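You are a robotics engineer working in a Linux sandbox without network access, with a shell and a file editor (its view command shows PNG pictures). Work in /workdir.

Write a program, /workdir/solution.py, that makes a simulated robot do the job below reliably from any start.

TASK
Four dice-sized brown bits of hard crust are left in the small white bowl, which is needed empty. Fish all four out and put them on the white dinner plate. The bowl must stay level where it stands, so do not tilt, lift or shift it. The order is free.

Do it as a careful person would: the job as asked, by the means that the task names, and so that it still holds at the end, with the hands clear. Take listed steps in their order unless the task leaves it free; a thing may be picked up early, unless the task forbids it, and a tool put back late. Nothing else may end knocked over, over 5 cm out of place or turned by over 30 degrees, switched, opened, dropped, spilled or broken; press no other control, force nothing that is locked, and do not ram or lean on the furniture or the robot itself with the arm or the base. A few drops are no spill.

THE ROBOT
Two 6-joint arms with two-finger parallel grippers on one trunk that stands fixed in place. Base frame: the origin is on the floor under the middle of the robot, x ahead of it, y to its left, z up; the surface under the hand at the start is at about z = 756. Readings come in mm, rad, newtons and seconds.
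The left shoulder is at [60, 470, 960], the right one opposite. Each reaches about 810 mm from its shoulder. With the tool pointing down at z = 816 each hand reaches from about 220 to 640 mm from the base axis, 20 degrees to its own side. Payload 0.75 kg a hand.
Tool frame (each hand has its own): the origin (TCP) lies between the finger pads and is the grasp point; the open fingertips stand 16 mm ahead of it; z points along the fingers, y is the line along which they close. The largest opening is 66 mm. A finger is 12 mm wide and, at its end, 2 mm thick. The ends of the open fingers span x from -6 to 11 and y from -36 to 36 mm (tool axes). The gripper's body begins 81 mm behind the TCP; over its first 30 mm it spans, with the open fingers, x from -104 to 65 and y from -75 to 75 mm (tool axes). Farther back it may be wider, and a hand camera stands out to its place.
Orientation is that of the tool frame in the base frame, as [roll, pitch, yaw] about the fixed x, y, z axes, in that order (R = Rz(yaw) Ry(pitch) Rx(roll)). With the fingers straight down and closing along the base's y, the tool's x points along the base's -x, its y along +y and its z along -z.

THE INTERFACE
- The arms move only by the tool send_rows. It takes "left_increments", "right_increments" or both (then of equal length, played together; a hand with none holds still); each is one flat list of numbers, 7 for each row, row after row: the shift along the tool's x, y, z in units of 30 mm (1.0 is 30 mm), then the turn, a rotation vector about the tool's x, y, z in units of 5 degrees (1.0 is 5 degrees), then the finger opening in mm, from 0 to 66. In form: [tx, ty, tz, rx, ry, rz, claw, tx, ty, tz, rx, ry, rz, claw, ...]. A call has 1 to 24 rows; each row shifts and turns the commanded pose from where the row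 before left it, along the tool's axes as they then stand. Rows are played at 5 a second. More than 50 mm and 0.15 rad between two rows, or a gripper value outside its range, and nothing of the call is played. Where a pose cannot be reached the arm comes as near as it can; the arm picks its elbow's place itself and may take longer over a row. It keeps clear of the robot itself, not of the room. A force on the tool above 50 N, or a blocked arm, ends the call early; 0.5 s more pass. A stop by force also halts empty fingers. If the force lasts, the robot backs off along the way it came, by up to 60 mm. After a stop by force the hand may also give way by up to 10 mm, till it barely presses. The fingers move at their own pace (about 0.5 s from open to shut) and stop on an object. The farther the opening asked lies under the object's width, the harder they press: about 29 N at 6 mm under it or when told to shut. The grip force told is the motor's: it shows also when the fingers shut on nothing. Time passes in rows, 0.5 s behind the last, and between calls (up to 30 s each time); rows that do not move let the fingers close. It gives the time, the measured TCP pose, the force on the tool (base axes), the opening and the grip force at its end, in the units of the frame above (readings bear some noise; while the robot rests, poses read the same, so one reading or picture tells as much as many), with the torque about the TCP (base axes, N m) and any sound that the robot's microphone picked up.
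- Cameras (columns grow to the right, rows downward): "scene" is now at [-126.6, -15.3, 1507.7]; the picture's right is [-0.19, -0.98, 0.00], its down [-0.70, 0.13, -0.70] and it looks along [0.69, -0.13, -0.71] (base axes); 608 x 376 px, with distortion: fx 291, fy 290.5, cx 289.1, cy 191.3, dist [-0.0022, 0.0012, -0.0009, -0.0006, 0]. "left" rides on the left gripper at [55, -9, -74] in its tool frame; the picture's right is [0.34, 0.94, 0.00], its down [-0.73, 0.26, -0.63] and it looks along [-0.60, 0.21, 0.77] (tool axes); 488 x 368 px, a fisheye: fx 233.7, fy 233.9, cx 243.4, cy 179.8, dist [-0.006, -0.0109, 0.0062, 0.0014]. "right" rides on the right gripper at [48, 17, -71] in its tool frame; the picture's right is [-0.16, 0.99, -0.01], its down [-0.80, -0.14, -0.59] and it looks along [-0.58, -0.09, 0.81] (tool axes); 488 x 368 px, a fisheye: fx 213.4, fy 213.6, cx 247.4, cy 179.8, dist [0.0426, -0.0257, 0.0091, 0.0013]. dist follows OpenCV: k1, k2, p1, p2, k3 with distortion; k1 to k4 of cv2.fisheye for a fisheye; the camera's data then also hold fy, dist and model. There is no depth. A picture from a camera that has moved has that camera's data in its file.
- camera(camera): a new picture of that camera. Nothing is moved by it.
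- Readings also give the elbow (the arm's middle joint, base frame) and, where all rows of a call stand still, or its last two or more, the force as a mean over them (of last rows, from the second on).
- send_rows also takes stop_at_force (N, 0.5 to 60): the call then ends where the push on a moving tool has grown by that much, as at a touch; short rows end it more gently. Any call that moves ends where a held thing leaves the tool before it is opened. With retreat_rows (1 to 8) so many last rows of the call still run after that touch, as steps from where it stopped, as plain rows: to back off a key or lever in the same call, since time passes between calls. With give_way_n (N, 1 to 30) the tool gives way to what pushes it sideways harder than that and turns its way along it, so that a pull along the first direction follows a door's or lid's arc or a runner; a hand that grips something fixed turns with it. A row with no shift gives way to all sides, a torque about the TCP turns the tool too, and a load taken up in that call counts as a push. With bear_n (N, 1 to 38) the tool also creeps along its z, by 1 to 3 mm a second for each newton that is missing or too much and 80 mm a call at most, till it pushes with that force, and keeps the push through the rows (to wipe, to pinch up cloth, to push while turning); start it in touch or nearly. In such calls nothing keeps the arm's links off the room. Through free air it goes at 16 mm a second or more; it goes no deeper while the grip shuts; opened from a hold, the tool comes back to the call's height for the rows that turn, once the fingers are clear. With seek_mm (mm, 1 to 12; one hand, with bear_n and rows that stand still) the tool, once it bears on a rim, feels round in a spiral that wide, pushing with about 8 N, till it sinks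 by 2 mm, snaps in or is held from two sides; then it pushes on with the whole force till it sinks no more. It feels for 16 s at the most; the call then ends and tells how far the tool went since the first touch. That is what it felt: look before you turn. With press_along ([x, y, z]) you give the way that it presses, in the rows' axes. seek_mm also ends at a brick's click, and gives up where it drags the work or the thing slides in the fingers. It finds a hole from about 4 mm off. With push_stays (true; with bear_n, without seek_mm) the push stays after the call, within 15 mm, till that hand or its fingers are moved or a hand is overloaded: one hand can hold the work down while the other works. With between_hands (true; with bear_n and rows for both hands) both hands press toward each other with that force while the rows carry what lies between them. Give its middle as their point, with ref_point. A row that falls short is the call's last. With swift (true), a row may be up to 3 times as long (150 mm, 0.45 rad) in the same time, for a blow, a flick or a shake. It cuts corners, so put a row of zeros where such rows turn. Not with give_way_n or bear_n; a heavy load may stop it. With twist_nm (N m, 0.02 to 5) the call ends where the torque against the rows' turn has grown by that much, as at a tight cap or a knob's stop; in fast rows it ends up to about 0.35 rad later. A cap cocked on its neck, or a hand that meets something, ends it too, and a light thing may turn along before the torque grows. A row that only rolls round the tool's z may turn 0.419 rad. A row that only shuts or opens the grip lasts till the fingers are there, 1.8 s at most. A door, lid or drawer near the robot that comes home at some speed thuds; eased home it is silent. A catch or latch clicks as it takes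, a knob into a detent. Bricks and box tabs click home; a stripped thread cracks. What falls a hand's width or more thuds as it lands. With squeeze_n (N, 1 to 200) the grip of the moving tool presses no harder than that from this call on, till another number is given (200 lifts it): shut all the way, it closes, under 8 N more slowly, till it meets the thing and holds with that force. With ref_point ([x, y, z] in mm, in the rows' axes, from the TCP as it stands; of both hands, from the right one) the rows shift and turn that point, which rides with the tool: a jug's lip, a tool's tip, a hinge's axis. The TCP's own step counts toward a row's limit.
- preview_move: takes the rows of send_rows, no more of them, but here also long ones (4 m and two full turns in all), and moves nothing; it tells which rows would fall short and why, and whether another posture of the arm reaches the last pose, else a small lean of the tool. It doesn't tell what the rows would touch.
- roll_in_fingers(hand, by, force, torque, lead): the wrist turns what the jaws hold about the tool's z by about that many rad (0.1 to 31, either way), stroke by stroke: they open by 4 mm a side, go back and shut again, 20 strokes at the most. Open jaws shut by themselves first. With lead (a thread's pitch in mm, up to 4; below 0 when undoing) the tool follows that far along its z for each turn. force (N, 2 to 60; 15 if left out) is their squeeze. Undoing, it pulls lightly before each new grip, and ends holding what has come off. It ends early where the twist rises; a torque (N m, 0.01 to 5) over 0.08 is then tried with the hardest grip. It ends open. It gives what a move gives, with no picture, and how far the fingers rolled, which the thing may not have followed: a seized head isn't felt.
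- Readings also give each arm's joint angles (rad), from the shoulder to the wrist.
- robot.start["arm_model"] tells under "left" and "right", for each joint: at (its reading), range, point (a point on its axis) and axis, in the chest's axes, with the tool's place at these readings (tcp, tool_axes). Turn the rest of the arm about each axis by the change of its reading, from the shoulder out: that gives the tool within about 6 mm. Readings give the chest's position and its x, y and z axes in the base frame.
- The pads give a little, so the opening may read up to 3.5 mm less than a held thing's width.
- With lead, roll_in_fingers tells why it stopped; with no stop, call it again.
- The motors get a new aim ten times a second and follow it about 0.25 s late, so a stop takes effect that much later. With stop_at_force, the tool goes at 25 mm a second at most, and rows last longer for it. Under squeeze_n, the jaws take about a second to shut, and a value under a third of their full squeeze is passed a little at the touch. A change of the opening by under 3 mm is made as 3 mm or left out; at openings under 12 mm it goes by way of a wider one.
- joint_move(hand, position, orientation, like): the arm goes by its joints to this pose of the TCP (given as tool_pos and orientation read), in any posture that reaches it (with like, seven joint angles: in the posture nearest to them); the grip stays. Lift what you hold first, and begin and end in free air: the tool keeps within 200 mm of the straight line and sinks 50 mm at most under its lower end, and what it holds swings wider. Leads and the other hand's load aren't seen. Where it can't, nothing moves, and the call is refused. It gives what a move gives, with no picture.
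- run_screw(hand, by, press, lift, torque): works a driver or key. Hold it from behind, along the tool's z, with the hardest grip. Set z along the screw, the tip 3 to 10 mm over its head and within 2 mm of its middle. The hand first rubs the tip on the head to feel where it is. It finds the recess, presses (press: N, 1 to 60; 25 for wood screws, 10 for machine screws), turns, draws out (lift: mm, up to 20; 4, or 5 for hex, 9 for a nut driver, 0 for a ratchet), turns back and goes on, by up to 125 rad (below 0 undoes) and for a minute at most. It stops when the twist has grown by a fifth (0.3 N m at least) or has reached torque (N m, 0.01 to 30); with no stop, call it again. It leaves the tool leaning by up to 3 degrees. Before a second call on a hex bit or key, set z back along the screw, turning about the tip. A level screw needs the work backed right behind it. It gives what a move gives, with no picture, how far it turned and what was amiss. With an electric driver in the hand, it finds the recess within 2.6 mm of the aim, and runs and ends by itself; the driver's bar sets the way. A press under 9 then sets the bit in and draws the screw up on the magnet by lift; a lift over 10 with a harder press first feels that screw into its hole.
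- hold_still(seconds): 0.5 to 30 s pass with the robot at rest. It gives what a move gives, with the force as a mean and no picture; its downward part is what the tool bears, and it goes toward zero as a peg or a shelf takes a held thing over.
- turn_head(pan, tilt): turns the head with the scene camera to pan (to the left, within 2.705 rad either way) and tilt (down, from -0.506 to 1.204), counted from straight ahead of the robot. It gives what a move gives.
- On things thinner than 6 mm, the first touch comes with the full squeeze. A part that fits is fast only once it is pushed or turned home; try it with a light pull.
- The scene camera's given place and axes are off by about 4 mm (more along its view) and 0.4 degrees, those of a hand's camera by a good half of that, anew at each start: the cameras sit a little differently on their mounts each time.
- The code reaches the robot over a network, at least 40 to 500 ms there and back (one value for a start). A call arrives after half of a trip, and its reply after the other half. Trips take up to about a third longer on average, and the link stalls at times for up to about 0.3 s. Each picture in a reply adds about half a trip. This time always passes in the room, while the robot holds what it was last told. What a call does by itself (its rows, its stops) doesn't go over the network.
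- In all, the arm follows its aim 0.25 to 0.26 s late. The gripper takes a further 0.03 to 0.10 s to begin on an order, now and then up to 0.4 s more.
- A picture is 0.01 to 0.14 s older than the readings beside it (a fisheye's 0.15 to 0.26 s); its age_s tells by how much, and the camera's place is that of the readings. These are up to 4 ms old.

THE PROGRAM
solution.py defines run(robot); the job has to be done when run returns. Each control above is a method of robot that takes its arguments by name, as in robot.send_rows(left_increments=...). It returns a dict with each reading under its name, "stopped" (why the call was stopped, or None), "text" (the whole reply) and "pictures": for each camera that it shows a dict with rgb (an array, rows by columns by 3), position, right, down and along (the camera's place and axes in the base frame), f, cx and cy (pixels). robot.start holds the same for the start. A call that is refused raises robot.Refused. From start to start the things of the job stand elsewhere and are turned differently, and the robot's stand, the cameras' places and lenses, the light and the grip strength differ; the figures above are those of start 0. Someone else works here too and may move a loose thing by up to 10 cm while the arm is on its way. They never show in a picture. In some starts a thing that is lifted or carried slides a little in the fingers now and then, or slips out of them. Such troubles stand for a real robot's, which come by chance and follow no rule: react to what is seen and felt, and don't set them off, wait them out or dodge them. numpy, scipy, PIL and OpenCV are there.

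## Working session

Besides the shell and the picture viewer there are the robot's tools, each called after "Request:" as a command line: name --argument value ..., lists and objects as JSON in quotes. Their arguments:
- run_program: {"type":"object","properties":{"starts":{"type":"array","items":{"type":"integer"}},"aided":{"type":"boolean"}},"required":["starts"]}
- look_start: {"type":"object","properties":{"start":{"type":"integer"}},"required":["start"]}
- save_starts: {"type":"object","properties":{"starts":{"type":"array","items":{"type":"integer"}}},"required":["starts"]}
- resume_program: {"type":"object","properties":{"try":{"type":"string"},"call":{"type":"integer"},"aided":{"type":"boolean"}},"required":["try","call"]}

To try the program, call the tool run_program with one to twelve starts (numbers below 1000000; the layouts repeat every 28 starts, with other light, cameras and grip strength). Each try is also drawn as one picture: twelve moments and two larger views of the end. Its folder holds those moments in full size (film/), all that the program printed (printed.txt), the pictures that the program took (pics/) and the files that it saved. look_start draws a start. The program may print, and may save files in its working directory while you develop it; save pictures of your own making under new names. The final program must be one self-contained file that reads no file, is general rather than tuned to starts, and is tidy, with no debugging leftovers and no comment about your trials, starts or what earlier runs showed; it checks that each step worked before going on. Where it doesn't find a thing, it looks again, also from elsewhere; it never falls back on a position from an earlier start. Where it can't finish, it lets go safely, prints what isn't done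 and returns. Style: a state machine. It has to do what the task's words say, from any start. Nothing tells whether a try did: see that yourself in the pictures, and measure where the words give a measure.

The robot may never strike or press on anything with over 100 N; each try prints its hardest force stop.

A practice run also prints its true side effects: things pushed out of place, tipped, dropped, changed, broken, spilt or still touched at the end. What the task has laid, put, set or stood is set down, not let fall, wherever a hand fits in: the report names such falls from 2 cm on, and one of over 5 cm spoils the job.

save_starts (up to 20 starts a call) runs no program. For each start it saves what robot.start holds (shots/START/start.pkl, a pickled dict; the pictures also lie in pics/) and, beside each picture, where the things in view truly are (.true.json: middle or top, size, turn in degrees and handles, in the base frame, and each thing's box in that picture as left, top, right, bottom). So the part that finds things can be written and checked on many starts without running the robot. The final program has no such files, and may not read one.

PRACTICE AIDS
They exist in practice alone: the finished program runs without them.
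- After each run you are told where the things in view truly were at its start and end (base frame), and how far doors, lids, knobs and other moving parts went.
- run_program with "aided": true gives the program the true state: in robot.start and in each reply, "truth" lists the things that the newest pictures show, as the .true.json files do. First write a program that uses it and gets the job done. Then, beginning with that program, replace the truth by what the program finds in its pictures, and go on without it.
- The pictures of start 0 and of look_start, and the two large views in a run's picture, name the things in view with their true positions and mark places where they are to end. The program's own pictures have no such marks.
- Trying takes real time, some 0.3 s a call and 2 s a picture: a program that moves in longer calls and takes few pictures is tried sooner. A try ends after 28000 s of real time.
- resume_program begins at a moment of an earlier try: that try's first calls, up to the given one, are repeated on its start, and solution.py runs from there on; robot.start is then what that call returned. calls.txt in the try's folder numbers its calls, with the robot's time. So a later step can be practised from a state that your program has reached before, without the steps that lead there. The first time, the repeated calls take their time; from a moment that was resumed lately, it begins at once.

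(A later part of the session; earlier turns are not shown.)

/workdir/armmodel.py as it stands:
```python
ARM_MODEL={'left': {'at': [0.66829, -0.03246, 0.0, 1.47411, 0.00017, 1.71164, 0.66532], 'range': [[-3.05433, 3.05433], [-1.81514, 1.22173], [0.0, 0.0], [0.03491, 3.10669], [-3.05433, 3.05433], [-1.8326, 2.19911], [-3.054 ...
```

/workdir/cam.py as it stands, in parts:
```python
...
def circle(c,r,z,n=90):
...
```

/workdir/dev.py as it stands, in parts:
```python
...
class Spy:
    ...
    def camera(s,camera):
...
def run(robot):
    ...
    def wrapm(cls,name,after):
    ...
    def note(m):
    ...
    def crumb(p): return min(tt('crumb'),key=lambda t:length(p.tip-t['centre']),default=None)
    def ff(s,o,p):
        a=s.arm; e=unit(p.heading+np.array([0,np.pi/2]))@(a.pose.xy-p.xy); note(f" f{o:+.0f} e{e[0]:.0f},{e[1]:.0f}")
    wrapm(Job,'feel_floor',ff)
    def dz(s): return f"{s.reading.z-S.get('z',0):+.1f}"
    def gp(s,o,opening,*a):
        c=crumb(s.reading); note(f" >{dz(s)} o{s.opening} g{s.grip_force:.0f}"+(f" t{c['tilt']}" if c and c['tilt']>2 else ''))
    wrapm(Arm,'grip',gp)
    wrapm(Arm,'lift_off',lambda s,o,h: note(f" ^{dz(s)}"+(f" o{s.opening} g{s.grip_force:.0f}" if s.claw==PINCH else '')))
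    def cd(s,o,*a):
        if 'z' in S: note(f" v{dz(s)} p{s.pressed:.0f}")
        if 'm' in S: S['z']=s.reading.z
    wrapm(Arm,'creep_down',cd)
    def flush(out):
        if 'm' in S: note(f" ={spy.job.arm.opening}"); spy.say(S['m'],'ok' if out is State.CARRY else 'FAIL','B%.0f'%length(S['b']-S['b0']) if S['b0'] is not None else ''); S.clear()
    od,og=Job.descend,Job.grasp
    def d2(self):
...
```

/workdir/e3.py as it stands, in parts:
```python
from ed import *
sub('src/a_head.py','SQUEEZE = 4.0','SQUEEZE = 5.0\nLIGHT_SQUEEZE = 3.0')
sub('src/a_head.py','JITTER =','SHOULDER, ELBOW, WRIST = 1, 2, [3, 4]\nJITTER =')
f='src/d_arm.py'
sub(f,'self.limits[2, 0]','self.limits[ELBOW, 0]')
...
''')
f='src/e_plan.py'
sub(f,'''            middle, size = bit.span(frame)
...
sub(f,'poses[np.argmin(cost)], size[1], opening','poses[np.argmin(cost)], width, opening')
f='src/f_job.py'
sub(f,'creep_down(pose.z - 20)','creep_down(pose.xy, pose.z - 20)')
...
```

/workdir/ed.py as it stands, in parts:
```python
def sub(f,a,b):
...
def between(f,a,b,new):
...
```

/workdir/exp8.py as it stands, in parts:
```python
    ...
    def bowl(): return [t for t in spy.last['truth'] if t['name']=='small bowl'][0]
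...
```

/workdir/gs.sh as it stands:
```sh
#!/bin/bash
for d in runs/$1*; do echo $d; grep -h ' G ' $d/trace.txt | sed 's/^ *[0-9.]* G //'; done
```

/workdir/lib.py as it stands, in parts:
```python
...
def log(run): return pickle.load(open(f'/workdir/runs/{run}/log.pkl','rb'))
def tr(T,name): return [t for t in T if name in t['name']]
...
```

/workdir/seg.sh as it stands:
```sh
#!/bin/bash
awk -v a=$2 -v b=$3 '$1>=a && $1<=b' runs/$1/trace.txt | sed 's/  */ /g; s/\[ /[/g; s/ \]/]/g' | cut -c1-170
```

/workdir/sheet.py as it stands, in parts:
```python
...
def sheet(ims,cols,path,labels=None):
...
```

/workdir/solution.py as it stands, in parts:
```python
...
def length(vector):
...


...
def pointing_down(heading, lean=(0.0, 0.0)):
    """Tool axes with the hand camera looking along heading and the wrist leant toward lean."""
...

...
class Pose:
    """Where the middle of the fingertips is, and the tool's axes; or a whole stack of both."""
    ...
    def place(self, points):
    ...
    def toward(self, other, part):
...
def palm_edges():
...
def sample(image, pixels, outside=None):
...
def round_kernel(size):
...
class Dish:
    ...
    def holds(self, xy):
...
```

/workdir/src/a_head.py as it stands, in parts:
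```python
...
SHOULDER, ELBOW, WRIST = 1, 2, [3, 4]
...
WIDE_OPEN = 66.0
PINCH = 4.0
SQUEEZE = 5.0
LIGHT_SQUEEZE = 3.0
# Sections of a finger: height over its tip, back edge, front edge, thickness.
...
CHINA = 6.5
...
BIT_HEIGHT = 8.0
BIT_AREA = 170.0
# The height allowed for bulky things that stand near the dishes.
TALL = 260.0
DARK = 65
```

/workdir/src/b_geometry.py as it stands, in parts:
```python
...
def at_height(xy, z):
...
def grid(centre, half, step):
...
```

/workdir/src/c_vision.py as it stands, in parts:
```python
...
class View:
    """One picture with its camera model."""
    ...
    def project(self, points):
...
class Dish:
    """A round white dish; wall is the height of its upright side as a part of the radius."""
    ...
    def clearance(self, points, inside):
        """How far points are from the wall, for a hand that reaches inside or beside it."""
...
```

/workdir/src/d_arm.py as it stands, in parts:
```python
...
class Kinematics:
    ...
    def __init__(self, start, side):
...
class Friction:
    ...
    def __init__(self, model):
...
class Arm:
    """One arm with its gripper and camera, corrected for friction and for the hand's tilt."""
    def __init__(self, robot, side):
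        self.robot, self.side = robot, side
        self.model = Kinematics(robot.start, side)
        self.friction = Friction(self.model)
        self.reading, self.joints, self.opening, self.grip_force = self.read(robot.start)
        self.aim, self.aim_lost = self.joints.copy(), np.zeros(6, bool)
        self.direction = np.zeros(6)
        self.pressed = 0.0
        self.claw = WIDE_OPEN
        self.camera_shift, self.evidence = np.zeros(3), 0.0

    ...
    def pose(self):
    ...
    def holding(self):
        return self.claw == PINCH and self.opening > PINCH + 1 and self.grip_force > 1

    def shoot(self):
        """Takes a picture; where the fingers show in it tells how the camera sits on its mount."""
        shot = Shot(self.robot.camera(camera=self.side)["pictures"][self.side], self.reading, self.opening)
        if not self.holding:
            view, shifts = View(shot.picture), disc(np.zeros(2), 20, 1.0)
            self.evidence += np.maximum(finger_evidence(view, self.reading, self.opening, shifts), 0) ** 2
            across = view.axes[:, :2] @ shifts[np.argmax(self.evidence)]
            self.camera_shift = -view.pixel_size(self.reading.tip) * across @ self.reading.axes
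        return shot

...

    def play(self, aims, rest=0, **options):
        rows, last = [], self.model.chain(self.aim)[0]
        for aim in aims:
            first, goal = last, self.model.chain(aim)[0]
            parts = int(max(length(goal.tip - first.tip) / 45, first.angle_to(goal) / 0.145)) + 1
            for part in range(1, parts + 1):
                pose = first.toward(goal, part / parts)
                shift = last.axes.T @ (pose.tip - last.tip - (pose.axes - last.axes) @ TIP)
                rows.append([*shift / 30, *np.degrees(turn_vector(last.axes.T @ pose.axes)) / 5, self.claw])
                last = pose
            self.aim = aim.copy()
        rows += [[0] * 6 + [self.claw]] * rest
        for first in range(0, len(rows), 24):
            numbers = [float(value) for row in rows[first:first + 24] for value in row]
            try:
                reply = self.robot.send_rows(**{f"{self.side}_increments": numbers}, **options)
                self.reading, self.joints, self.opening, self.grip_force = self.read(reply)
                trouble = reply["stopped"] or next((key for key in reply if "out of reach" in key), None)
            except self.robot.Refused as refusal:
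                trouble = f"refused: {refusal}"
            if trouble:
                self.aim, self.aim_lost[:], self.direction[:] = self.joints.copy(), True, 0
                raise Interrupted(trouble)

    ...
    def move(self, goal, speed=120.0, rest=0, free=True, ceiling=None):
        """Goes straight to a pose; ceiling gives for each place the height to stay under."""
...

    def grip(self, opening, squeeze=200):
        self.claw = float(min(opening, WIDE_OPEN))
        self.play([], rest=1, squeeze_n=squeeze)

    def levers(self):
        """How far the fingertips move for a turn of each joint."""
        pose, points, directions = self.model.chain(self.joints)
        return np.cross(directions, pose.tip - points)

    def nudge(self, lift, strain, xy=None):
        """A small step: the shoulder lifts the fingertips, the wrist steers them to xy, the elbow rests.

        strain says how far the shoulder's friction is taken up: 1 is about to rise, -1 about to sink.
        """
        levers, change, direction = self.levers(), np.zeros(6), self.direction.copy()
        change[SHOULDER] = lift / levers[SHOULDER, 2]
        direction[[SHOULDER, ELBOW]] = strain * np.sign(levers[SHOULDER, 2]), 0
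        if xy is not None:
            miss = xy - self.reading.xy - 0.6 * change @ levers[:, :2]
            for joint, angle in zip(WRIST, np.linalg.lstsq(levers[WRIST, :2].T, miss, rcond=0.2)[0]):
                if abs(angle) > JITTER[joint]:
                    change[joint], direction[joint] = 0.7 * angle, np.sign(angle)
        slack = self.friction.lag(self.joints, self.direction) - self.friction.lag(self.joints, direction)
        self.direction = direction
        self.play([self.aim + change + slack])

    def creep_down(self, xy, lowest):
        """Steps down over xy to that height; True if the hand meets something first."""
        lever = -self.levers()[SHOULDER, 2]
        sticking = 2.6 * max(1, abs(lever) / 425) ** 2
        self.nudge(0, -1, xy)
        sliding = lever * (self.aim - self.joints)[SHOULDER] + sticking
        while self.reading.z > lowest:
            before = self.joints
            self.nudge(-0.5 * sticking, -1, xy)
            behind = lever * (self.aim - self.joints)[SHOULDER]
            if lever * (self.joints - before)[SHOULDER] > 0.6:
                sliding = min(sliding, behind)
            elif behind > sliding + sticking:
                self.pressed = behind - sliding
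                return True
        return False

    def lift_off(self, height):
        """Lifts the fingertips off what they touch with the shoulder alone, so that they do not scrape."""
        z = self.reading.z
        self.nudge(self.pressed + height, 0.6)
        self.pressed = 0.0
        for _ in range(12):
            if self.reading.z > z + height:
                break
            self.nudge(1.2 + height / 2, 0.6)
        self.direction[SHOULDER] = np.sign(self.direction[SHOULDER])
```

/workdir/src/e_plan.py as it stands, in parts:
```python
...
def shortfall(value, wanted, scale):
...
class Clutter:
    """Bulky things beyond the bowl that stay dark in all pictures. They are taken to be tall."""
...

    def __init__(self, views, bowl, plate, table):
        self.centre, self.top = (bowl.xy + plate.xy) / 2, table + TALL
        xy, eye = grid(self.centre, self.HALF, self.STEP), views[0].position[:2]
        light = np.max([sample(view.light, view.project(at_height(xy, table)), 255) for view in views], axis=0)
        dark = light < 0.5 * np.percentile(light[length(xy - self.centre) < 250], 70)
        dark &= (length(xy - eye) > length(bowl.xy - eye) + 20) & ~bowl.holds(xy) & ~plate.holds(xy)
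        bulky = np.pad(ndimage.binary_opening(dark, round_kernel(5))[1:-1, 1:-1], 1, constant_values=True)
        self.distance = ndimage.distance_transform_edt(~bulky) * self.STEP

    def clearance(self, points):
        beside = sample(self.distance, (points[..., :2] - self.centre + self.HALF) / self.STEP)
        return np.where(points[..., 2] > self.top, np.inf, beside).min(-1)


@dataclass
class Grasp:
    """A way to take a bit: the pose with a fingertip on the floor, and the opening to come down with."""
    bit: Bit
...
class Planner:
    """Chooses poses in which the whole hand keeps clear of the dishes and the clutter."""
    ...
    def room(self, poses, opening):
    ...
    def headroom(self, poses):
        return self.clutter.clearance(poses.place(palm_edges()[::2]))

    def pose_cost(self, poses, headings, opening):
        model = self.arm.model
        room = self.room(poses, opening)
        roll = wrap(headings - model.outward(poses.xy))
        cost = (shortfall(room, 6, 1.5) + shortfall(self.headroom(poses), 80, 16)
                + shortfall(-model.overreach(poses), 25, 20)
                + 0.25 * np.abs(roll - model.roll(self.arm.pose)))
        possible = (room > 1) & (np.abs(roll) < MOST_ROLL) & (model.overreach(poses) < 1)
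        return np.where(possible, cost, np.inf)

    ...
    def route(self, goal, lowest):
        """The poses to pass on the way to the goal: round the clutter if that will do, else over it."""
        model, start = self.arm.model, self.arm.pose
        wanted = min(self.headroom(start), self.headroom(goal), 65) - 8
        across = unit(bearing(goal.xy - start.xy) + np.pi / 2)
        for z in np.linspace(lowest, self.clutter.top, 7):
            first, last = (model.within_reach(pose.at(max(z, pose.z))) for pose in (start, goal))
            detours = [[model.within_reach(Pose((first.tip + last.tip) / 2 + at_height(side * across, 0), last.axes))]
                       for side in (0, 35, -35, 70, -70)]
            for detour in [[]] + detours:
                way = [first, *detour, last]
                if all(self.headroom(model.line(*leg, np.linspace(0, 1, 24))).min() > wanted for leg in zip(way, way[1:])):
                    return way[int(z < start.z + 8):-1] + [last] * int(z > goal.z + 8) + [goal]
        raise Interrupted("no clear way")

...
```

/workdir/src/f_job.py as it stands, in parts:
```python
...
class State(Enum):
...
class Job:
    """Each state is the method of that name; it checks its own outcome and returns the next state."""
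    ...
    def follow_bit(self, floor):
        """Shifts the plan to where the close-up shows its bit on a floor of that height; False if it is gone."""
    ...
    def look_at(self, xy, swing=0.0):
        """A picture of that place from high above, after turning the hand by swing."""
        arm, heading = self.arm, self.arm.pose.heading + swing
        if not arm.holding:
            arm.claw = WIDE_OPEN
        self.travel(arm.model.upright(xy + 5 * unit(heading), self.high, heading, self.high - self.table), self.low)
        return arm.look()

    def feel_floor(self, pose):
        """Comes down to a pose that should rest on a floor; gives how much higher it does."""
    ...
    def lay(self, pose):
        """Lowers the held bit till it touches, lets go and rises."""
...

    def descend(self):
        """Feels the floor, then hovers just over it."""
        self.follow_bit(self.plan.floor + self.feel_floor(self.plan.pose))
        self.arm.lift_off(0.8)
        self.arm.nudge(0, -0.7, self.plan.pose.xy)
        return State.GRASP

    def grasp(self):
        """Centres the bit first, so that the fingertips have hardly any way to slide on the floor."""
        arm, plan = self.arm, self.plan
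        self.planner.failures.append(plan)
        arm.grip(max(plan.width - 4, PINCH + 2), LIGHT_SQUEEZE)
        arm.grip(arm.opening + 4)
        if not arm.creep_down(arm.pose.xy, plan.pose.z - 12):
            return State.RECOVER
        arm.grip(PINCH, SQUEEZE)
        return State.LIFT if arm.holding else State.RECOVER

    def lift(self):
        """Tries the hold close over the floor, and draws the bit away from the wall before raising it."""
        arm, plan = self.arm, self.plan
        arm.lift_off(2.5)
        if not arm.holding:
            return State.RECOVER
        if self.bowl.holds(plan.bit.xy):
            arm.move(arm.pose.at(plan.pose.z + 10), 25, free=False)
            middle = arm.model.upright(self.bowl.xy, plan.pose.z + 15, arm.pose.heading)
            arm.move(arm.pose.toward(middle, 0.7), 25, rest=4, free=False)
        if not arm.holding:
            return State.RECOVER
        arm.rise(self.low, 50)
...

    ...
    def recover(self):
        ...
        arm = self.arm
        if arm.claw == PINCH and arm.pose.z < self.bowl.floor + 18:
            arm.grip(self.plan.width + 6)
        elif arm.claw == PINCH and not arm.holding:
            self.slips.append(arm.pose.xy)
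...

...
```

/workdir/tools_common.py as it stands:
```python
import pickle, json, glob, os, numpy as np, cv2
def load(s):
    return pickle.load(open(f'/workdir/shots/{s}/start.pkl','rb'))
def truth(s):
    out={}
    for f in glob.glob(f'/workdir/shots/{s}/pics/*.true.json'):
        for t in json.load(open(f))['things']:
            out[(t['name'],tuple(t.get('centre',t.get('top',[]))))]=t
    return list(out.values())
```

Request:
run_program --starts '[10,4]' --aided true

```text
start 10: the program ran to its end; ended at 488 s after 411 calls; force stops 3, the hardest at 50 N; side effects: none; picture: runs/021_start10/film.png
truly, at the start (base frame, mm): crumb of crust middle [424.0, 44.0, 774.0], turned 72.0 degrees; dinner plate middle [644.0, 142.0, 778.0], turned 1.0 degrees; crumb of crust middle [428.0, 80.0, 774.0], turned -74.0 degrees; crumb of crust middle [387.0, 32.0, 774.0], turned -13.0 degrees; crumb of crust middle [382.0, 74.0, 773.0], turned -67.0 degrees; small bowl middle [414.0, 58.0, 795.0], turned 88.0 degrees; badge press lever middle [563.0, -53.0, 883.0], turned to -0.0 degrees (shut 0.0, open 21.0); nail polish cap middle [496.0, -221.0, 822.0], turned -76.0 degrees; nail polish bottle middle [496.0, -221.0, 789.0], turned -76.0 degrees; badge blank middle [546.0, -177.0, 770.0], turned -95.0 degrees; badge press middle [606.0, -59.0, 836.0], turned -98.0 degrees; gel polish cap middle [599.0, -255.0, 822.0], turned -95.0 degrees; top coat cap middle [565.0, -302.0, 822.0], turned -95.0 degrees; eraser middle [416.0, 367.0, 771.0], turned 137.0 degrees; badge blank middle [628.0, -185.0, 770.0], turned -81.0 degrees; gel polish bottle middle [599.0, -255.0, 789.0], turned -95.0 degrees
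truly, at the end (base frame, mm): dinner plate middle [635.0, 143.0, 778.0], turned 1.0 degrees; crumb of crust middle [388.0, 67.0, 773.0], turned -26.0 degrees; small bowl middle [424.0, 40.0, 795.0], turned 88.0 degrees; badge press lever middle [563.0, -61.0, 883.0], turned to -0.0 degrees (shut 0.0, open 21.0); badge press middle [606.0, -64.0, 836.0], turned -95.0 degrees; nail polish cap middle [496.0, -221.0, 822.0], turned -76.0 degrees; blank coaster middle [494.0, 284.0, 769.0], turned 110.0 degrees; badge blank middle [546.0, -177.0, 770.0], turned -95.0 degrees; nail polish bottle middle [496.0, -221.0, 789.0], turned -76.0 degrees; badge blank middle [628.0, -185.0, 770.0], turned -81.0 degrees; top coat cap middle [565.0, -302.0, 822.0], turned -95.0 degrees; gel polish cap middle [599.0, -255.0, 822.0], turned -95.0 degrees; label maker z key middle [549.0, -417.0, 801.0], slid to -0.0 (shut 0.0, open 2.0); eraser middle [416.0, 367.0, 771.0], turned 137.0 degrees; label maker c key middle [546.0, -451.0, 801.0], slid to -0.0 (shut 0.0, open 2.0); heat press start button middle [757.0, 119.0, 783.0], slid to -0.0 (shut 0.0, open 2.0)
truly, parts that move: badge press lever turns from 0 (shut) to 21 (open) degrees: -0 at the start, -0 to -0 on the way, -0 at the end; label maker z key slides from 0 (shut) to 2 (open) mm: -0 at the start, -0 to -0 on the way, -0 at the end; label maker x key slides from 0 (shut) to 2 (open) mm: -0 at the start, -0 to -0 on the way, -0 at the end; label maker c key slides from 0 (shut) to 2 (open) mm: -0 at the start, -0 to -0 on the way, -0 at the end; label maker v key slides from 0 (shut) to 2 (open) mm: -0 at the start, -0 to -0 on the way, -0 at the end; label maker b key slides from 0 (shut) to 2 (open) mm: -0 at the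 start, -0 to -0 on the way, -0 at the end; heat press start button slides from 0 (shut) to 2 (open) mm: -0 at the start, -0 to -0 on the way, -0 at the end; desk top drawer slides from 0 (shut) to 447 (open) mm: 0 at the start, 0 to 0 on the way, 0 at the end
GRASP was interrupted: stopped in row 1 (left hand): the held thing left the tool; the commanded pose is now the measured one
LIFT was interrupted: stopped in row 1 (left hand): the held thing left the tool; the commanded pose is now the measured one
CHECK_BOWL was interrupted: stopped in row 4 (left hand): the force on the tool passed its limit at 50 N (the readings are from after the stop); the commanded pose is now the measured one
CHECK_BOWL was interrupted: stopped in row 4 (left hand): the force on the tool passed its limit at 50 N (the readings are from after the stop); the commanded pose is now the measured one
CHECK_BOWL was interrupted: stopped in row 4 (left hand): the force on the tool passed its limit at 50 N (the readings are from after the stop); the commanded pose is now the measured one
LIFT was interrupted: stopped in row 1 (left hand): the held thing left the tool; the commanded pose is now the measured one
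LIFT was interrupted: stopped in row 1 (left hand): the held thing left the tool; the commanded pose is now the measured one
LIFT was interrupted: stopped in row 1 (left hand): the held thing left the tool; the commanded pose is now the measured one
Not done: 3 of the 4 bits were last seen on the plate, 1 in the bowl.
LOCA1 APPR9 GRAS9 SET_3 SEAR1 bowl 21

start 4: the program ran to its end; ended at 375 s after 334 calls; force stops 2, the hardest at 50 N; side effects: none; picture: runs/021_start4/film.png
truly, at the start (base frame, mm): crumb of crust middle [377.0, -109.0, 767.0], turned -56.0 degrees; dinner plate middle [583.0, -266.0, 771.0], turned -43.0 degrees; crumb of crust middle [396.0, -70.0, 767.0], turned 173.0 degrees; crumb of crust middle [336.0, -74.0, 767.0], turned -108.0 degrees; crumb of crust middle [373.0, -46.0, 767.0], turned -120.0 degrees; small bowl middle [370.0, -83.0, 791.0], turned 45.0 degrees; eraser middle [536.0, 83.0, 764.0], turned -77.0 degrees; crumpled paper middle [558.0, 163.0, 781.0], turned 91.0 degrees; blank coaster middle [570.0, -59.0, 762.0], turned 38.0 degrees; badge press lever middle [469.0, -395.0, 876.0], turned to -0.0 degrees (shut 0.0, open 21.0); crumpled paper middle [606.0, 228.0, 781.0], turned 51.0 degrees; whiteboard eraser middle [666.0, 128.0, 774.0], turned -139.0 degrees; badge blank middle [349.0, -433.0, 763.0], turned -90.0 degrees; nail polish cap middle [316.0, -502.0, 815.0], turned -129.0 degrees; glue stick cap middle [752.0, -20.0, 835.0], turned -129.0 degrees; tape roll middle [728.0, 77.0, 766.0], turned -129.0 degrees
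truly, at the end (base frame, mm): crumb of crust middle [554.0, -268.0, 769.0], turned -49.0 degrees; dinner plate middle [582.0, -268.0, 771.0], turned -43.0 degrees; crumb of crust middle [575.0, -244.0, 769.0], turned 109.0 degrees; crumb of crust middle [583.0, -285.0, 769.0], turned 17.0 degrees; crumb of crust middle [605.0, -260.0, 769.0], turned 9.0 degrees; small bowl middle [377.0, -68.0, 791.0], turned 49.0 degrees; badge press lever middle [469.0, -395.0, 876.0], turned to -0.0 degrees (shut 0.0, open 21.0); heat press start button middle [694.0, -327.0, 776.0], slid to -0.0 (shut 0.0, open 2.0); badge press middle [503.0, -422.0, 829.0], turned -129.0 degrees; heat press platen middle [804.0, -358.0, 818.0], turned to -0.0 degrees (shut 0.0, open 80.0); silver ring middle [617.0, -464.0, 763.0], turned -129.0 degrees; gold bangle middle [751.0, -148.0, 763.0], turned -129.0 degrees; blank coaster middle [570.0, -59.0, 762.0], turned 38.0 degrees; heat press middle [802.0, -356.0, 789.0], turned -129.0 degrees; glue stick cap middle [752.0, -20.0, 835.0], turned -129.0 degrees; badge blank middle [426.0, -489.0, 763.0], turned -145.0 degrees
truly, parts that move: badge press lever turns from 0 (shut) to 21 (open) degrees: -0 at the start, -0 to -0 on the way, -0 at the end; music keyboard top c key slides from 0 (shut) to 6 (open) mm: -0 at the start, -0 to -0 on the way, -0 at the end; record player tone arm turns from 0 (shut) to 40 (open) degrees: 0 at the start, 0 to 0 on the way, 0 at the end; record player platter turns from 0 (shut) to 360 (open) degrees: 0 at the start, 0 to 0 on the way, 0 at the end; music keyboard high b key slides from 0 (shut) to 6 (open) mm: -0 at the start, -0 to -0 on the way, -0 at the end; desk top drawer slides from 0 (shut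) to 447 (open) mm: 0 at the start, 0 to 0 on the way, 0 at the end; record player record player speed dial turns from 0 (shut) to 120 (open) degrees: 0 at the start, 0 to 0 on the way, 0 at the end; heat press platen turns from 0 (shut) to 80 (open) degrees: -0 at the start, -0 to -0 on the way, -0 at the end
GRASP was interrupted: stopped in row 1 (right hand): the force on the tool passed its limit at 50 N (the readings are from after the stop); the commanded pose is now the measured one
GRASP was interrupted: stopped in row 1 (right hand): the force on the tool passed its limit at 50 N (the readings are from after the stop); the commanded pose is now the measured one
LOCA1 APPR7 GRAS7 SET_4 bowl 17
```

```bash
cd /workdir && ./gs.sh 021; grep -n 'passed its limit' runs/021*/trace.txt | cut -c1-60; python3 drift.py 021
```

```text
runs/021_start10
30s l-6,-3 w10/23 R7 c17x11 a-10 f-3 e0,-0 ^+1.0 >+2.6 o7.9 g4 >+2.7 o11.7 g0 v-0.5 p5 >+0.1 o11.9 g4 t7 ^+3.9 o9.7 g2(1) =9.7 ok B1
93s l11,-3 w16/29 R6 c19x11 a-39 f+1 e1,2(3) ^+2.9(1) >+3.3 o12.3 g3 t3(1) >+3.2 o16.1 g0 v+0.1 p4 >-0.1 o9.9 g8(2) ^+3.3 o9.9 g8 =9.7 ok B6
166s l23,-3 w20/30 R5 c21x11 a72 f-2 e-1,-1(1) ^+1.8 =16.5(1) FAIL B2
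201s l14,11 w13/23 R5 c19x13 a6 f+1 e1,1 ^+2.1(1) >+1.6 o10.1 g0 >+1.6 o14.1 g0 v-0.8 p6(1) >-0.4 o10.1 g18(1) =5.5(4) FAIL B4
248s l26,0 w20/33 R5 c21x11 a78 f-2 e0,1 ^+1.3 >+1.0 o18.7 g2 >+1.1 o22.7 g0 v-0.2 p7(1) >+0.4 o16.3 g5(1) ^+4.0 o9.9 g2(1) =4.0 FAIL B3
305s l-14,0 w18/25 R-1 c19x13 a37 f+1 e1,-0 ^+1.0 >+0.3 o14.5 g4 >+0.4 o18.3 g0 v-0.1 p6 >-0.0 o14.3 g4(1) ^+4.0 o6.6 g3(1) =4.6(1) FAIL B1
358s l26,-6 w17/27 R4 c21x11 a-42 f-2 e-1,-0(1) ^+2.4 >+4.1 o13.6 g0 >+4.1 o17.6 g0 v-0.4 p4(1) >-0.1 o14.3 g5(1) =3.3(2) FAIL B3
396s l26,-3 w11/21 R5 c21x11 a-9 f-3 e-0,0(1) ^+1.2(1) >-0.4 o8.8 g20 t7 >-0.2 o12.8 g0(2) v-0.2 p5(1) >+0.0 o9.9 g4(1) ^+3.6 o9.9 g4 =9.9 ok B4
464s l14,-3 w13/20 R1 c19x13 a-3 f+2 e-1,0 ^+1.3(1) >+2.5 o8.8 g10 t3 >+3.6 o12.8 g0(1) v-0.4 p5(1) >+0.1 o9.9 g4(1) =4.6 FAIL B4
runs/021_start4
27s l3,0 w10/23 R6 c18x12 a-24 f-5 e1,-1(2) ^+1.0(1) =7.3(1) FAIL B1
58s l11,3 w12/25 R7 c19x11 a5 f-6 e0,-0(1) ^+0.9(1) >-0.1 o9.6 g8 >+0.1 o13.3 g0(10) v-0.5 p5(1) >+0.1 o9.4 g13(2) ^+4.4 o9.4 g12(1) =9.4 ok B12
127s l14,3 w14/27 R6 c18x12 a10 f-1 e-0,0(1) ^+1.2(1) >+1.3 o10.9 g0 >+1.4 o15.1 g0 v-0.4 p6(1) >+0.5 o9.9 g4 t3(1) ^+4.1 o8.6 g4 =8.6 ok B1
195s l11,0 w11/24 R6 c18x12 a-6 f-2 e0,0 ^+3.1 =6.5(2) FAIL B2
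226s l26,-3 w20/30 R4 c24x13 a-49 f+1 e0,0(1) ^+1.2(1) >+1.9 o15.1 g0 >+1.9 o19.2 g0 v-0.3 p5(3) >-0.3 o4.9 g0(7) =4.9 FAIL B10
261s l9,0 w13/26 R8 c24x13 a-6 f-1 e-0,0 ^+1.6 >+1.7 o12.0 g2 >+1.7 o15.9 g0 v-0.4 p4(1) >+0.1 o11.2 g7(1) ^+6.4 o11.2 g6(1) =11.2 ok B3
322s l17,6 w16/26 R5 c18x12 a66 f-1 e0,0 ^+1.1 >+0.6 o18.2 g4 >+0.6 o22.1 g0 v-0.6 p5(1) >-0.2 o17.7 g6(3) ^+4.8 o17.7 g5(1) =17.7 ok B3
runs/021_start10/trace.txt:299: 228.3    !! stopped in row 4
runs/021_start10/trace.txt:303: 230.6    !! stopped in row 4
runs/021_start10/trace.txt:307: 232.7    !! stopped in row 4
runs/021_start4/trace.txt:70:  43.1    !! stopped in row 1 (
runs/021_start4/trace.txt:283: 211.2    !! stopped in row 1 
creep_down1   16 bowl mean [ 0.7 -0.1] sd [0.9 0.4] tip mean [2.4 0.2] sd [1.4 0.8]
lift_off1     16 bowl mean [ 0.2 -0.1] sd [0.7 0.4] tip mean [ 0.8 -0.1] sd [1.2 0.6]
descend1      16 bowl mean [0. 0.] sd [0. 0.] tip mean [-0.4  0.5] sd [1.7 0.7]
grip1         13 bowl mean [0.9 0.7] sd [1.9 1.8] tip mean [-0.5 -0. ] sd [0.7 1. ]
creep_down2   13 bowl mean [ 0.3 -0.2] sd [1.  0.6] tip mean [0.7 0.1] sd [1.3 0.4]
grip2         13 bowl mean [0.5 0.7] sd [1.2 1.8] tip mean [ 0.6 -0.2] sd [0.8 0.5]
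```

```bash
cd /workdir && cat > segs.sh <<'E'
#!/bin/bash
./seg.sh $1 $2 $3 | sed 's/\.0,/,/g; s/\.0\]/]/g; s/, /,/g; s/creep_down/cd/; s/lift_off/lo/; s/(\[[^]]*\],/(/' | grep -v ' bits\| pic\| G ' | cut -c1-125
E
chmod +x segs.sh; ./segs.sh 021_start4 37 44;  ./segs.sh 021_start4 68 84; ./segs.sh 021_start10 224 236
```

```text
 37.2 cd [376.8 -114.5 765.] [2.5,2.3,5.2] (-56,0,18) [[372,-81]] o 23.9 0.1
 38.0 cd [376.8 -114.5 764.9] [3.5,3.5,6.6] (-56,0,18) [[371,-81]] o 23.9 0.1
 38.0 felt -5.4
 39.1 lo [375.6 -116.2 765.1] [5.8,5,-6.5] (-56,0,18) [[370,-82]] o 23.9 0.0
 39.9 lo [375.7 -116.1 765.1] [4.1,3.3,-8.4] (-56,0,18) [[370,-82]] o 23.9 0.0
 40.7 lo [375.5 -116.1 765.9] [2.7,3.1,-9.6] (-56,0,18) [[370,-82]] o 23.9 0.1
 41.5 descend [377.5 -112.5 767.] [-1.4,-1.5,1.8] (-56,0,18) [[370,-82]] o 23.9 0.2
 41.5 GRASP
 43.1 !! stopped in row 1 (right hand): the force on the tool passed its limit at 50 N (the readings are from after the stop)
 43.1 RECOVER
 68.1 cd [402.1 -76.3 765.8] [-7.9,-9.5,8.1] (174,0,19) [[372,-84]] o 24.4 0.1
 68.1 felt -5.9
 68.9 lo [403.5 -74.7 766.2] [7.1,7.4,-6.3] (174,0,19) [[373,-83]] o 24.4 0.1
 69.7 lo [403.6 -74.7 766.2] [7.9,9.2,-8.1] (174,0,19) [[373,-83]] o 24.4 0.0
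 70.5 lo [403.5 -74.9 766.7] [4,4.7,-9.3] (174,0,19) [[373,-83]] o 24.4 0.1
 71.3 descend [401.6 -75.2 766.4] [-0.9,-0.8,1.2] (174,0,19) [[373,-83]] o 24.4 0.2
 71.3 GRASP
 73.2 grip [400.7 -75.4 765.7] [-4.5,-7.3,3.3] (180,0,19) [[373,-83]] o 9.6 8.5
 74.2 grip [400.2 -75.7 765.8] [3.1,4.7,1.5] (179,0,19) [[372,-73]] o 13.3 0.1
 74.9 cd [400.3 -75.5 765.8] [3,2.5,4.2] (179,0,19) [[372,-73]] o 13.3 0.0
 75.8 cd [400.7 -74.8 765.6] [2.9,4.3,5.1] (179,0,19) [[372,-73]] o 13.3 0.0
 76.5 cd [400.4 -75.2 765.2] [-7.5,-10.4,7.2] (179,0,19) [[372,-74]] o 13.0 0.0
 77.3 cd [400.6 -74.9 765.4] [1.4,2.4,7.4] (179,0,19) [[372,-74]] o 13.3 0.0
 78.2 cd [401.1 -75.3 765.2] [-8.4,-11.2,9.3] (179,0,19) [[373,-74]] o 13.0 0.0
 79.0 cd [400.7 -75.4 765.3] [-5.1,-6.3,11] (179,0,19) [[372,-74]] o 13.0 0.0
 80.4 grip [401. -74.6 765.4] [-5.7,-8.4,10.8] (178,0,19) [[372,-72]] o 9.4 13.0
 80.4 LIFT
 81.2 lo [399.9 -75.3 765.2] [1.1,2.4,-4.4] (178,0,19) [[372,-72]] o 9.4 12.8
 82.0 lo [399.6 -75.2 765.2] [2.7,2.8,-6.2] (178,0,19) [[371,-72]] o 9.4 12.8
 82.8 lo [399.8 -75.5 765.3] [5,6.3,-8.2] (178,0,19) [[371,-72]] o 9.4 13.1
 83.6 lo [400.1 -75.1 766.7] [5,5.5,-7.8] (179,0,19) [[371,-72]] o 9.4 12.8
 225.0 grip [390.7 70.2 777.8] [5,-7.1,0] (-65,0,19) [[422,48]] o 19.4 0.0
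 226.9 move [390.7 70.2 844.4] h-62 l[12.1 11.2] err [0.3 -0.8 1.7] F [1.1,0,-8.1] o 19.4
 226.9 CHECK_BOWL
 228.3 !! stopped in row 4 (left hand): the force on the tool passed its limit at 50 N (the readings are from after the stop)
 228.3 RECOVER
 229.2 move [397.2 67.6 862.9] h-62 l[10.1 7.9] err [-1.9 1.7 -7.] F [9.1,-9.7,-10.4] o 66.0
 229.2 CHECK_BOWL
 230.6 !! stopped in row 4 (left hand): the force on the tool passed its limit at 50 N (the readings are from after the stop)
 230.6 RECOVER
 231.4 move [399.4 68.5 864.3] h-63 l[10.1 5.7] err [-2.4 2.4 -6.3] F [8.3,-11.2,-9.1] o 66.0
 231.4 CHECK_BOWL
 232.7 !! stopped in row 4 (left hand): the force on the tool passed its limit at 50 N (the readings are from after the stop)
 232.7 RECOVER
 233.5 move [399.7 67.8 866.1] h-63 l[9.8 5.3] err [-0.3 0.9 -0.7] F [2.7,-2.6,-7.2] o 66.0
 233.5 CHECK_BOWL
 235.2 move [422.1 52.5 938.7] h-63 l[-1.7 -0.4] err [0.1 0.5 3.7] F [4.5,-4.5,-5.1] o 66.0
 235.2 dish [423.9 51.5] R69.9 q1.00
 235.2 plan [393.6 25.3] [391.2 23.6 773.1] h47 l[22.9 -2.9] o33 a89 room 5.5 head 52 $16.3
 235.2 plan [391.5 70.] [389.7 71.1 773.1] h-63 l[14.3 8.6] o20 a5 room 3.9 head 48 $20.8
 235.2 APPROACH
```

```bash
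cd /workdir && cat > t_clut.py <<'E'
from lib import *
ims=[]
for run in sys.argv[1:]:
    D=log(run); L=D['log']
    T=[t for l in L for t in l['truth'] or []]
    lv=tr(T,'badge press lever')[0]; bp=[t for t in T if t['name']=='badge press'][0]; print(lv,bp)
    views=[View(D['start']['pictures']['scene'])]+[View(l['pic']) for l in L[:6] if l['cam']=='scene']
    b,p=Dish(**L[6]['bowl']),Dish(**L[6]['plate']); C=Clutter(views,b,p,b.floor-CHINA)
    xy=grid(C.centre,300,1.5); px=np.float32(views[2].project(at_height(xy,b.floor-CHINA)))
    im=cv2.remap(np.uint8(L[1]['pic']['rgb']),px[...,0],px[...,1],cv2.INTER_CUBIC)
    d=C.clearance(at_height(xy,800)[...,None,:]); im[abs(d-3)<1]=(255,0,0); im[abs(d-50)<.8]=(0,0,255)
    for h in lv['handles']: cv2.circle(im,tuple(np.int32((np.array(h[:2])-xy[0,0])/1.5)),10,(0,255,0),1); print('handle',C.clearance(np.array([[*h[:2],800.]])))
    ims+= [im[::-1].copy(),cv2.resize(np.uint8(L[3]['pic']['rgb']),im.shape[:2])]
sheet(ims,4,'/tmp/s.png',['']*len(ims))
E
python3 t_clut.py 021_start10 021_start4
```

```text
{'name': 'badge press lever', 'centre': [563.0, -53.0, 883.0], 'handles': [[502.0, -44.0, 988.0]], 'moves': 'turns', 'axis': [-0.14, -0.99, 0.0], 'pivot': [646.0, -64.0, 896.0], 'now': -0.0, 'shut_open': [0.0, 21.0]} {'name': 'badge press', 'centre': [606.0, -59.0, 836.0], 'size': [108.0, 168.0, 140.0], 'yaw': -98.0, 'tilt': 0, 'foot_top_z': [766.0, 906.0]}
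handle 36.85415344577087
{'name': 'badge press lever', 'centre': [469.0, -395.0, 876.0], 'handles': [[421.0, -356.0, 981.0]], 'moves': 'turns', 'axis': [-0.63, -0.78, 0.0], 'pivot': [534.0, -447.0, 889.0], 'now': -0.0, 'shut_open': [0.0, 21.0]} {'name': 'badge press', 'centre': [503.0, -422.0, 829.0], 'size': [108.0, 168.0, 140.0], 'yaw': -129.0, 'tilt': 0, 'foot_top_z': [759.0, 899.0]}
handle 37.217944833455896
```

View /tmp/s.png

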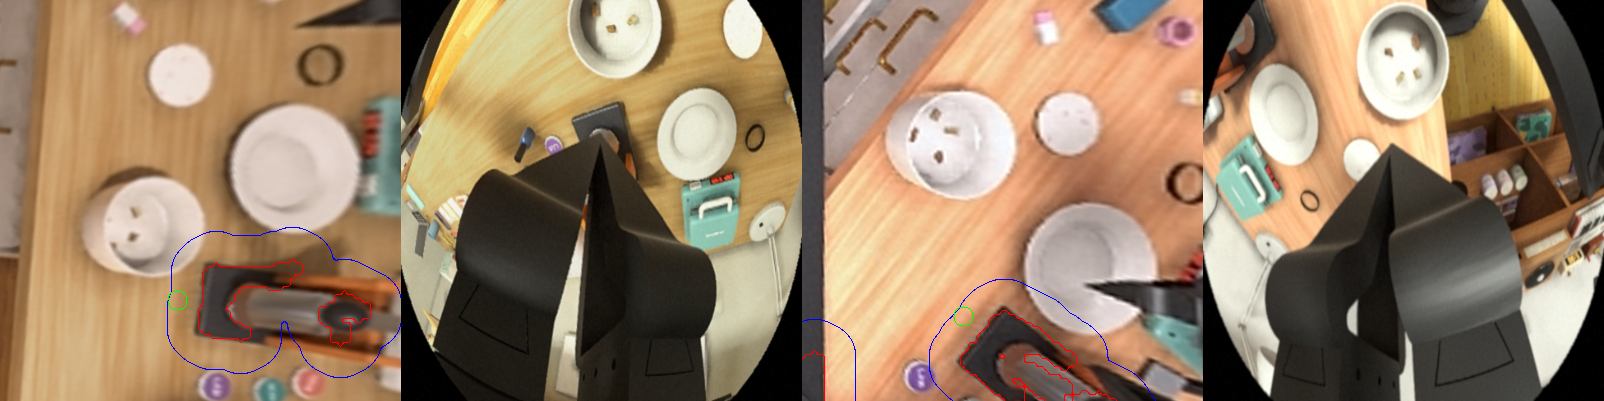

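```bash
cd /workdir && cat > e4.py <<'E'
from ed import *
sub('src/a_head.py','PINCH = 4.0\nSQUEEZE = 5.0\nLIGHT_SQUEEZE = 3.0','# The fingers do not follow a smaller change of their opening.\nLEAST_STROKE = 3.6\nPINCH_FORCE = 4.5')
sub('src/a_head.py','''# The height allowed for bulky things that stand near the dishes.
TALL = 260.0''','''# The height allowed for bulky things that stand near the dishes, and how far they may overhang.
TALL = 260.0
OVERHANG = 58.0''')
f='src/d_arm.py'
sub(f,'''        self.claw = WIDE_OPEN
''','''        self.claw, self.pinching = WIDE_OPEN, False
''')
sub(f,'self.claw == PINCH and self.opening > PINCH + 1 and self.grip_force > 1','self.pinching and self.grip_force > 0.8')
sub(f,'if not self.holding:\n            view, shifts','if not self.pinching:\n            view, shifts')
sub(f,'def play(self, aims, rest=0, **options):','def play(self, aims, rest=0):')
sub(f,'numbers}, **options)','numbers})')
between(f,'    def grip(self','    def levers(self','''    def grip(self, opening):
        self.claw, self.pinching = float(min(opening, WIDE_OPEN)), False
        self.play([], rest=1)

    def pinch(self, width):
        """Closes a little farther each time till the fingers press; a hard grip would shoot the bit away."""
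        for opening in np.arange(width, BIT_HEIGHT / 2, -0.9):
            if self.claw < opening + LEAST_STROKE:
                self.grip(self.claw + LEAST_STROKE)
            self.grip(opening)
            if self.grip_force > PINCH_FORCE:
                self.pinching = True
                break

''')
sub(f,'miss = xy - self.reading.xy - 0.6 * change @ levers[:, :2]','miss = xy - self.reading.xy')
between(f,'    def creep_down(self','    def lift_off(self','''    def creep_down(self, xy, lowest, floor=0.0):
        """Steps down over xy; True if the hand is held up for longer than the shoulder's friction explains."""
        lever = -self.levers()[SHOULDER, 2]
        step = 1.4 * max(1, abs(lever) / 440) ** 2
        stalls, moving = 0, False
        self.nudge(0, -1, xy)
        while self.reading.z > lowest:
            before = self.joints
            self.nudge(-step, -1, None if stalls else xy)
            stalls = 0 if lever * (self.joints - before)[SHOULDER] > 0.35 * step else stalls + 1
            moving |= not stalls
            if stalls >= (2 if moving or self.reading.z < floor else 4):
                self.pressed = 2 * step
                return True
        return False

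''')
f='src/e_plan.py'
between(f,'    def __init__(self, views, bowl','    def clearance(self','''    def __init__(self, views, bowl, plate, table):
        self.centre, self.top = (bowl.xy + plate.xy) / 2, table + TALL
        xy, eye = grid(self.centre, self.HALF, self.STEP), views[0].position
        light = np.max([sample(view.light, view.project(at_height(xy, table)), 255) for view in views], axis=0)
        dark = light < 0.5 * np.percentile(light[length(xy - self.centre) < 250], 70)
        dark &= (length(xy - eye[:2]) > length(bowl.xy - eye[:2]) + 20) & ~bowl.holds(xy) & ~plate.holds(xy)
        bulky = np.pad(ndimage.binary_opening(dark, round_kernel(5))[1:-1, 1:-1], 1, constant_values=True)
        self.distance = ndimage.distance_transform_edt(~bulky) * self.STEP
        # A part that overhangs can only be where the camera does not see through to something light.
        scales = 1 - np.linspace(0.6, 1, 5) * TALL / (eye[2] - table)
        aloft = np.min([scale * self.beside(eye[:2] + (xy - eye[:2]) / scale) for scale in scales], axis=0)
        self.distance = np.clip(aloft, self.distance - OVERHANG, self.distance)

    def beside(self, xy):
        return sample(self.distance, (xy - self.centre + self.HALF) / self.STEP)

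''')
sub(f,'''        beside = sample(self.distance, (points[..., :2] - self.centre + self.HALF) / self.STEP)
        return np.where(points[..., 2] > self.top, np.inf, beside).min(-1)''','''        return np.where(points[..., 2] > self.top, np.inf, self.beside(points[..., :2])).min(-1)''')
sub(f,'''        return self.clutter.clearance(poses.place(palm_edges()[::2]))''','''        edges = palm_edges()[::2]
        return self.clutter.clearance(poses.place(np.concatenate([edges, edges - [0, 0, 45]])))''')
sub(f,'room = self.room(poses, opening)\n','room, headroom = self.room(poses, opening), self.headroom(poses)\n')
sub(f,'shortfall(self.headroom(poses), 80, 16)','shortfall(headroom, 45, 12)')
sub(f,'possible = (room > 1) &','possible = (room > 1) & (headroom > 18) &')
sub(f,'self.headroom(goal), 65) - 8','self.headroom(goal), 32) - 5')
f='src/f_job.py'
sub(f,'''        if not arm.holding:
            arm.claw = WIDE_OPEN''','''        if not arm.holding:
            arm.claw, arm.pinching = WIDE_OPEN, False''')
between(f,'    def descend(self','    def lift(self','''    def descend(self):
        """Feels the floor, narrows the fingers just over it, so as not to drag the bowl, and touches again."""
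        arm, plan = self.arm, self.plan
        self.follow_bit(plan.floor + self.feel_floor(plan.pose))
        floor = arm.pose.z
        arm.lift_off(0.8)
        arm.nudge(0, -0.5, plan.pose.xy)
        arm.grip(plan.width + 0.7)
        return State.GRASP if arm.creep_down(None, floor - 12, floor + 0.4) else State.RECOVER

    def grasp(self):
        self.planner.failures.append(self.plan)
        self.arm.pinch(self.plan.width - 1)
        return State.LIFT if self.arm.holding else State.RECOVER

''')
sub(f,'''        if arm.claw == PINCH and arm.pose.z < self.bowl.floor + 18:
            arm.grip(self.plan.width + 6)
        elif arm.claw == PINCH and not arm.holding:''','''        if self.plan and arm.pose.z < self.bowl.floor + 18 and arm.claw < self.plan.width:
            arm.grip(self.plan.width + LEAST_STROKE)
        elif arm.pinching and not arm.holding:''')
sub(f,'''            arm.move(arm.pose.toward(middle, 0.7), 25, rest=4, free=False)
''','''            if self.planner.headroom(middle) > 25:
                arm.move(arm.pose.toward(middle, 0.7), 25, rest=4, free=False)
''')
f='dev.py'
sub(f,'if s.claw==PINCH else','if s.pinching else')
between(f,'    def gp(s,o',"    wrapm(Arm,'lift_off'",'''    def gp(s,o,opening,*a):
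        import sys
        c=crumb(s.reading)
        if sys._getframe(2).f_code.co_name!='pinch': note(f" >{dz(s)} o{s.opening} g{s.grip_force:.0f}")
        elif opening<S.get('claw',99): note(f" {s.opening}"+(f"g{s.grip_force:.0f}" if s.grip_force>1 else '')+(f"t{c['tilt']}" if c and c['tilt']>2 else ''))
        S['claw']=opening
    wrapm(Arm,'grip',gp)
    wrapm(Arm,'pinch',lambda s,o,w: note(f" z{dz(s)}"))
''')
sub(f,' p{s.pressed:.0f}','')
E
python3 e4.py && sed -i 's/abs(d-50)<.8/abs(d-18)<.5/' t_clut.py && python3 t_clut.py 021_start10 021_start4 | grep handle\  ; cat > exp10.py <<'E'

_run=run
TRIALS=[(0,0.0),(0,0.17),(0,-0.17),(90,0.0),(0,0.0),(90,0.0),(0,0.17),(0,-0.17)]
def run(robot):
    robot.start['arm_model']=ARM_MODEL
    robot.start['pictures']=robot.camera(camera='scene')['pictures']
    st={'i':-1}; od=disc; og=Planner.grasp; oc=Job.check_bowl; oi=Arm.__init__
    def ini(s,*a): oi(s,*a); s.aim_lost[:]=True
    Arm.__init__=ini
    def grasp(s,bit,others,floor,stay=False):
        ax,side=TRIALS[st['i']]; s.failures.clear()
        if ax:
            s.failures+= [Grasp(bit,0,Pose(np.zeros(3),pointing_down(bit.direction)),0,0,0)]*4
        def d(c,r,step): L=od(c,r,step); L=L[abs(L[:,1])<.01]; L[:,1]=side; return L
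        globals()['disc']=d
        try: g=og(s,bit,others,floor,stay)
        finally: globals()['disc']=od
        g=g or og(s,bit,others,floor,stay)
        if stay and g: print('trial',ax,side,'heading %.0f'%np.degrees(g.pose.heading),[(t['yaw'],t['size']) for t in robot.hold_still(seconds=.5)['truth'] if 'crumb' in t['name'] and s.bowl.holds(np.array(t['centre'][:2]))])
        return g
    Planner.grasp=grasp
    def cb(s):
        st['i']+=1
        return State.DONE if st['i']==len(TRIALS) else oc(s)
    Job.check_bowl=cb
    def carry(s):
        a=s.arm; s.lay(Pose(at_height(s.bowl.xy+[-10,10],s.bowl.floor),a.pose.axes)) if a.move(Pose(at_height(s.bowl.xy+[-10,10],s.low),a.pose.axes)) is None else 0
        return State.CHECK_BOWL
    Job.carry=carry
    _run(robot)
E
cat src/*.py dev.py armmodel.py exp10.py > solution.py; grep -n 'CHECK_BOWL' runs/021_start10/trace.txt | tail -2; awk '$2>445 && $2<458' runs/021_start10/calls.txt
```

```text
handle 0.49217623853987436
handle 0.0
557: 447.1 CHECK_BOWL
602: 483.9 CHECK_BOWL
376 445.5 s send_rows
377 447.1 s send_rows
378 447.3 s camera
379 449.1 s send_rows
380 451.0 s send_rows
381 451.1 s camera
382 457.1 s send_rows
```

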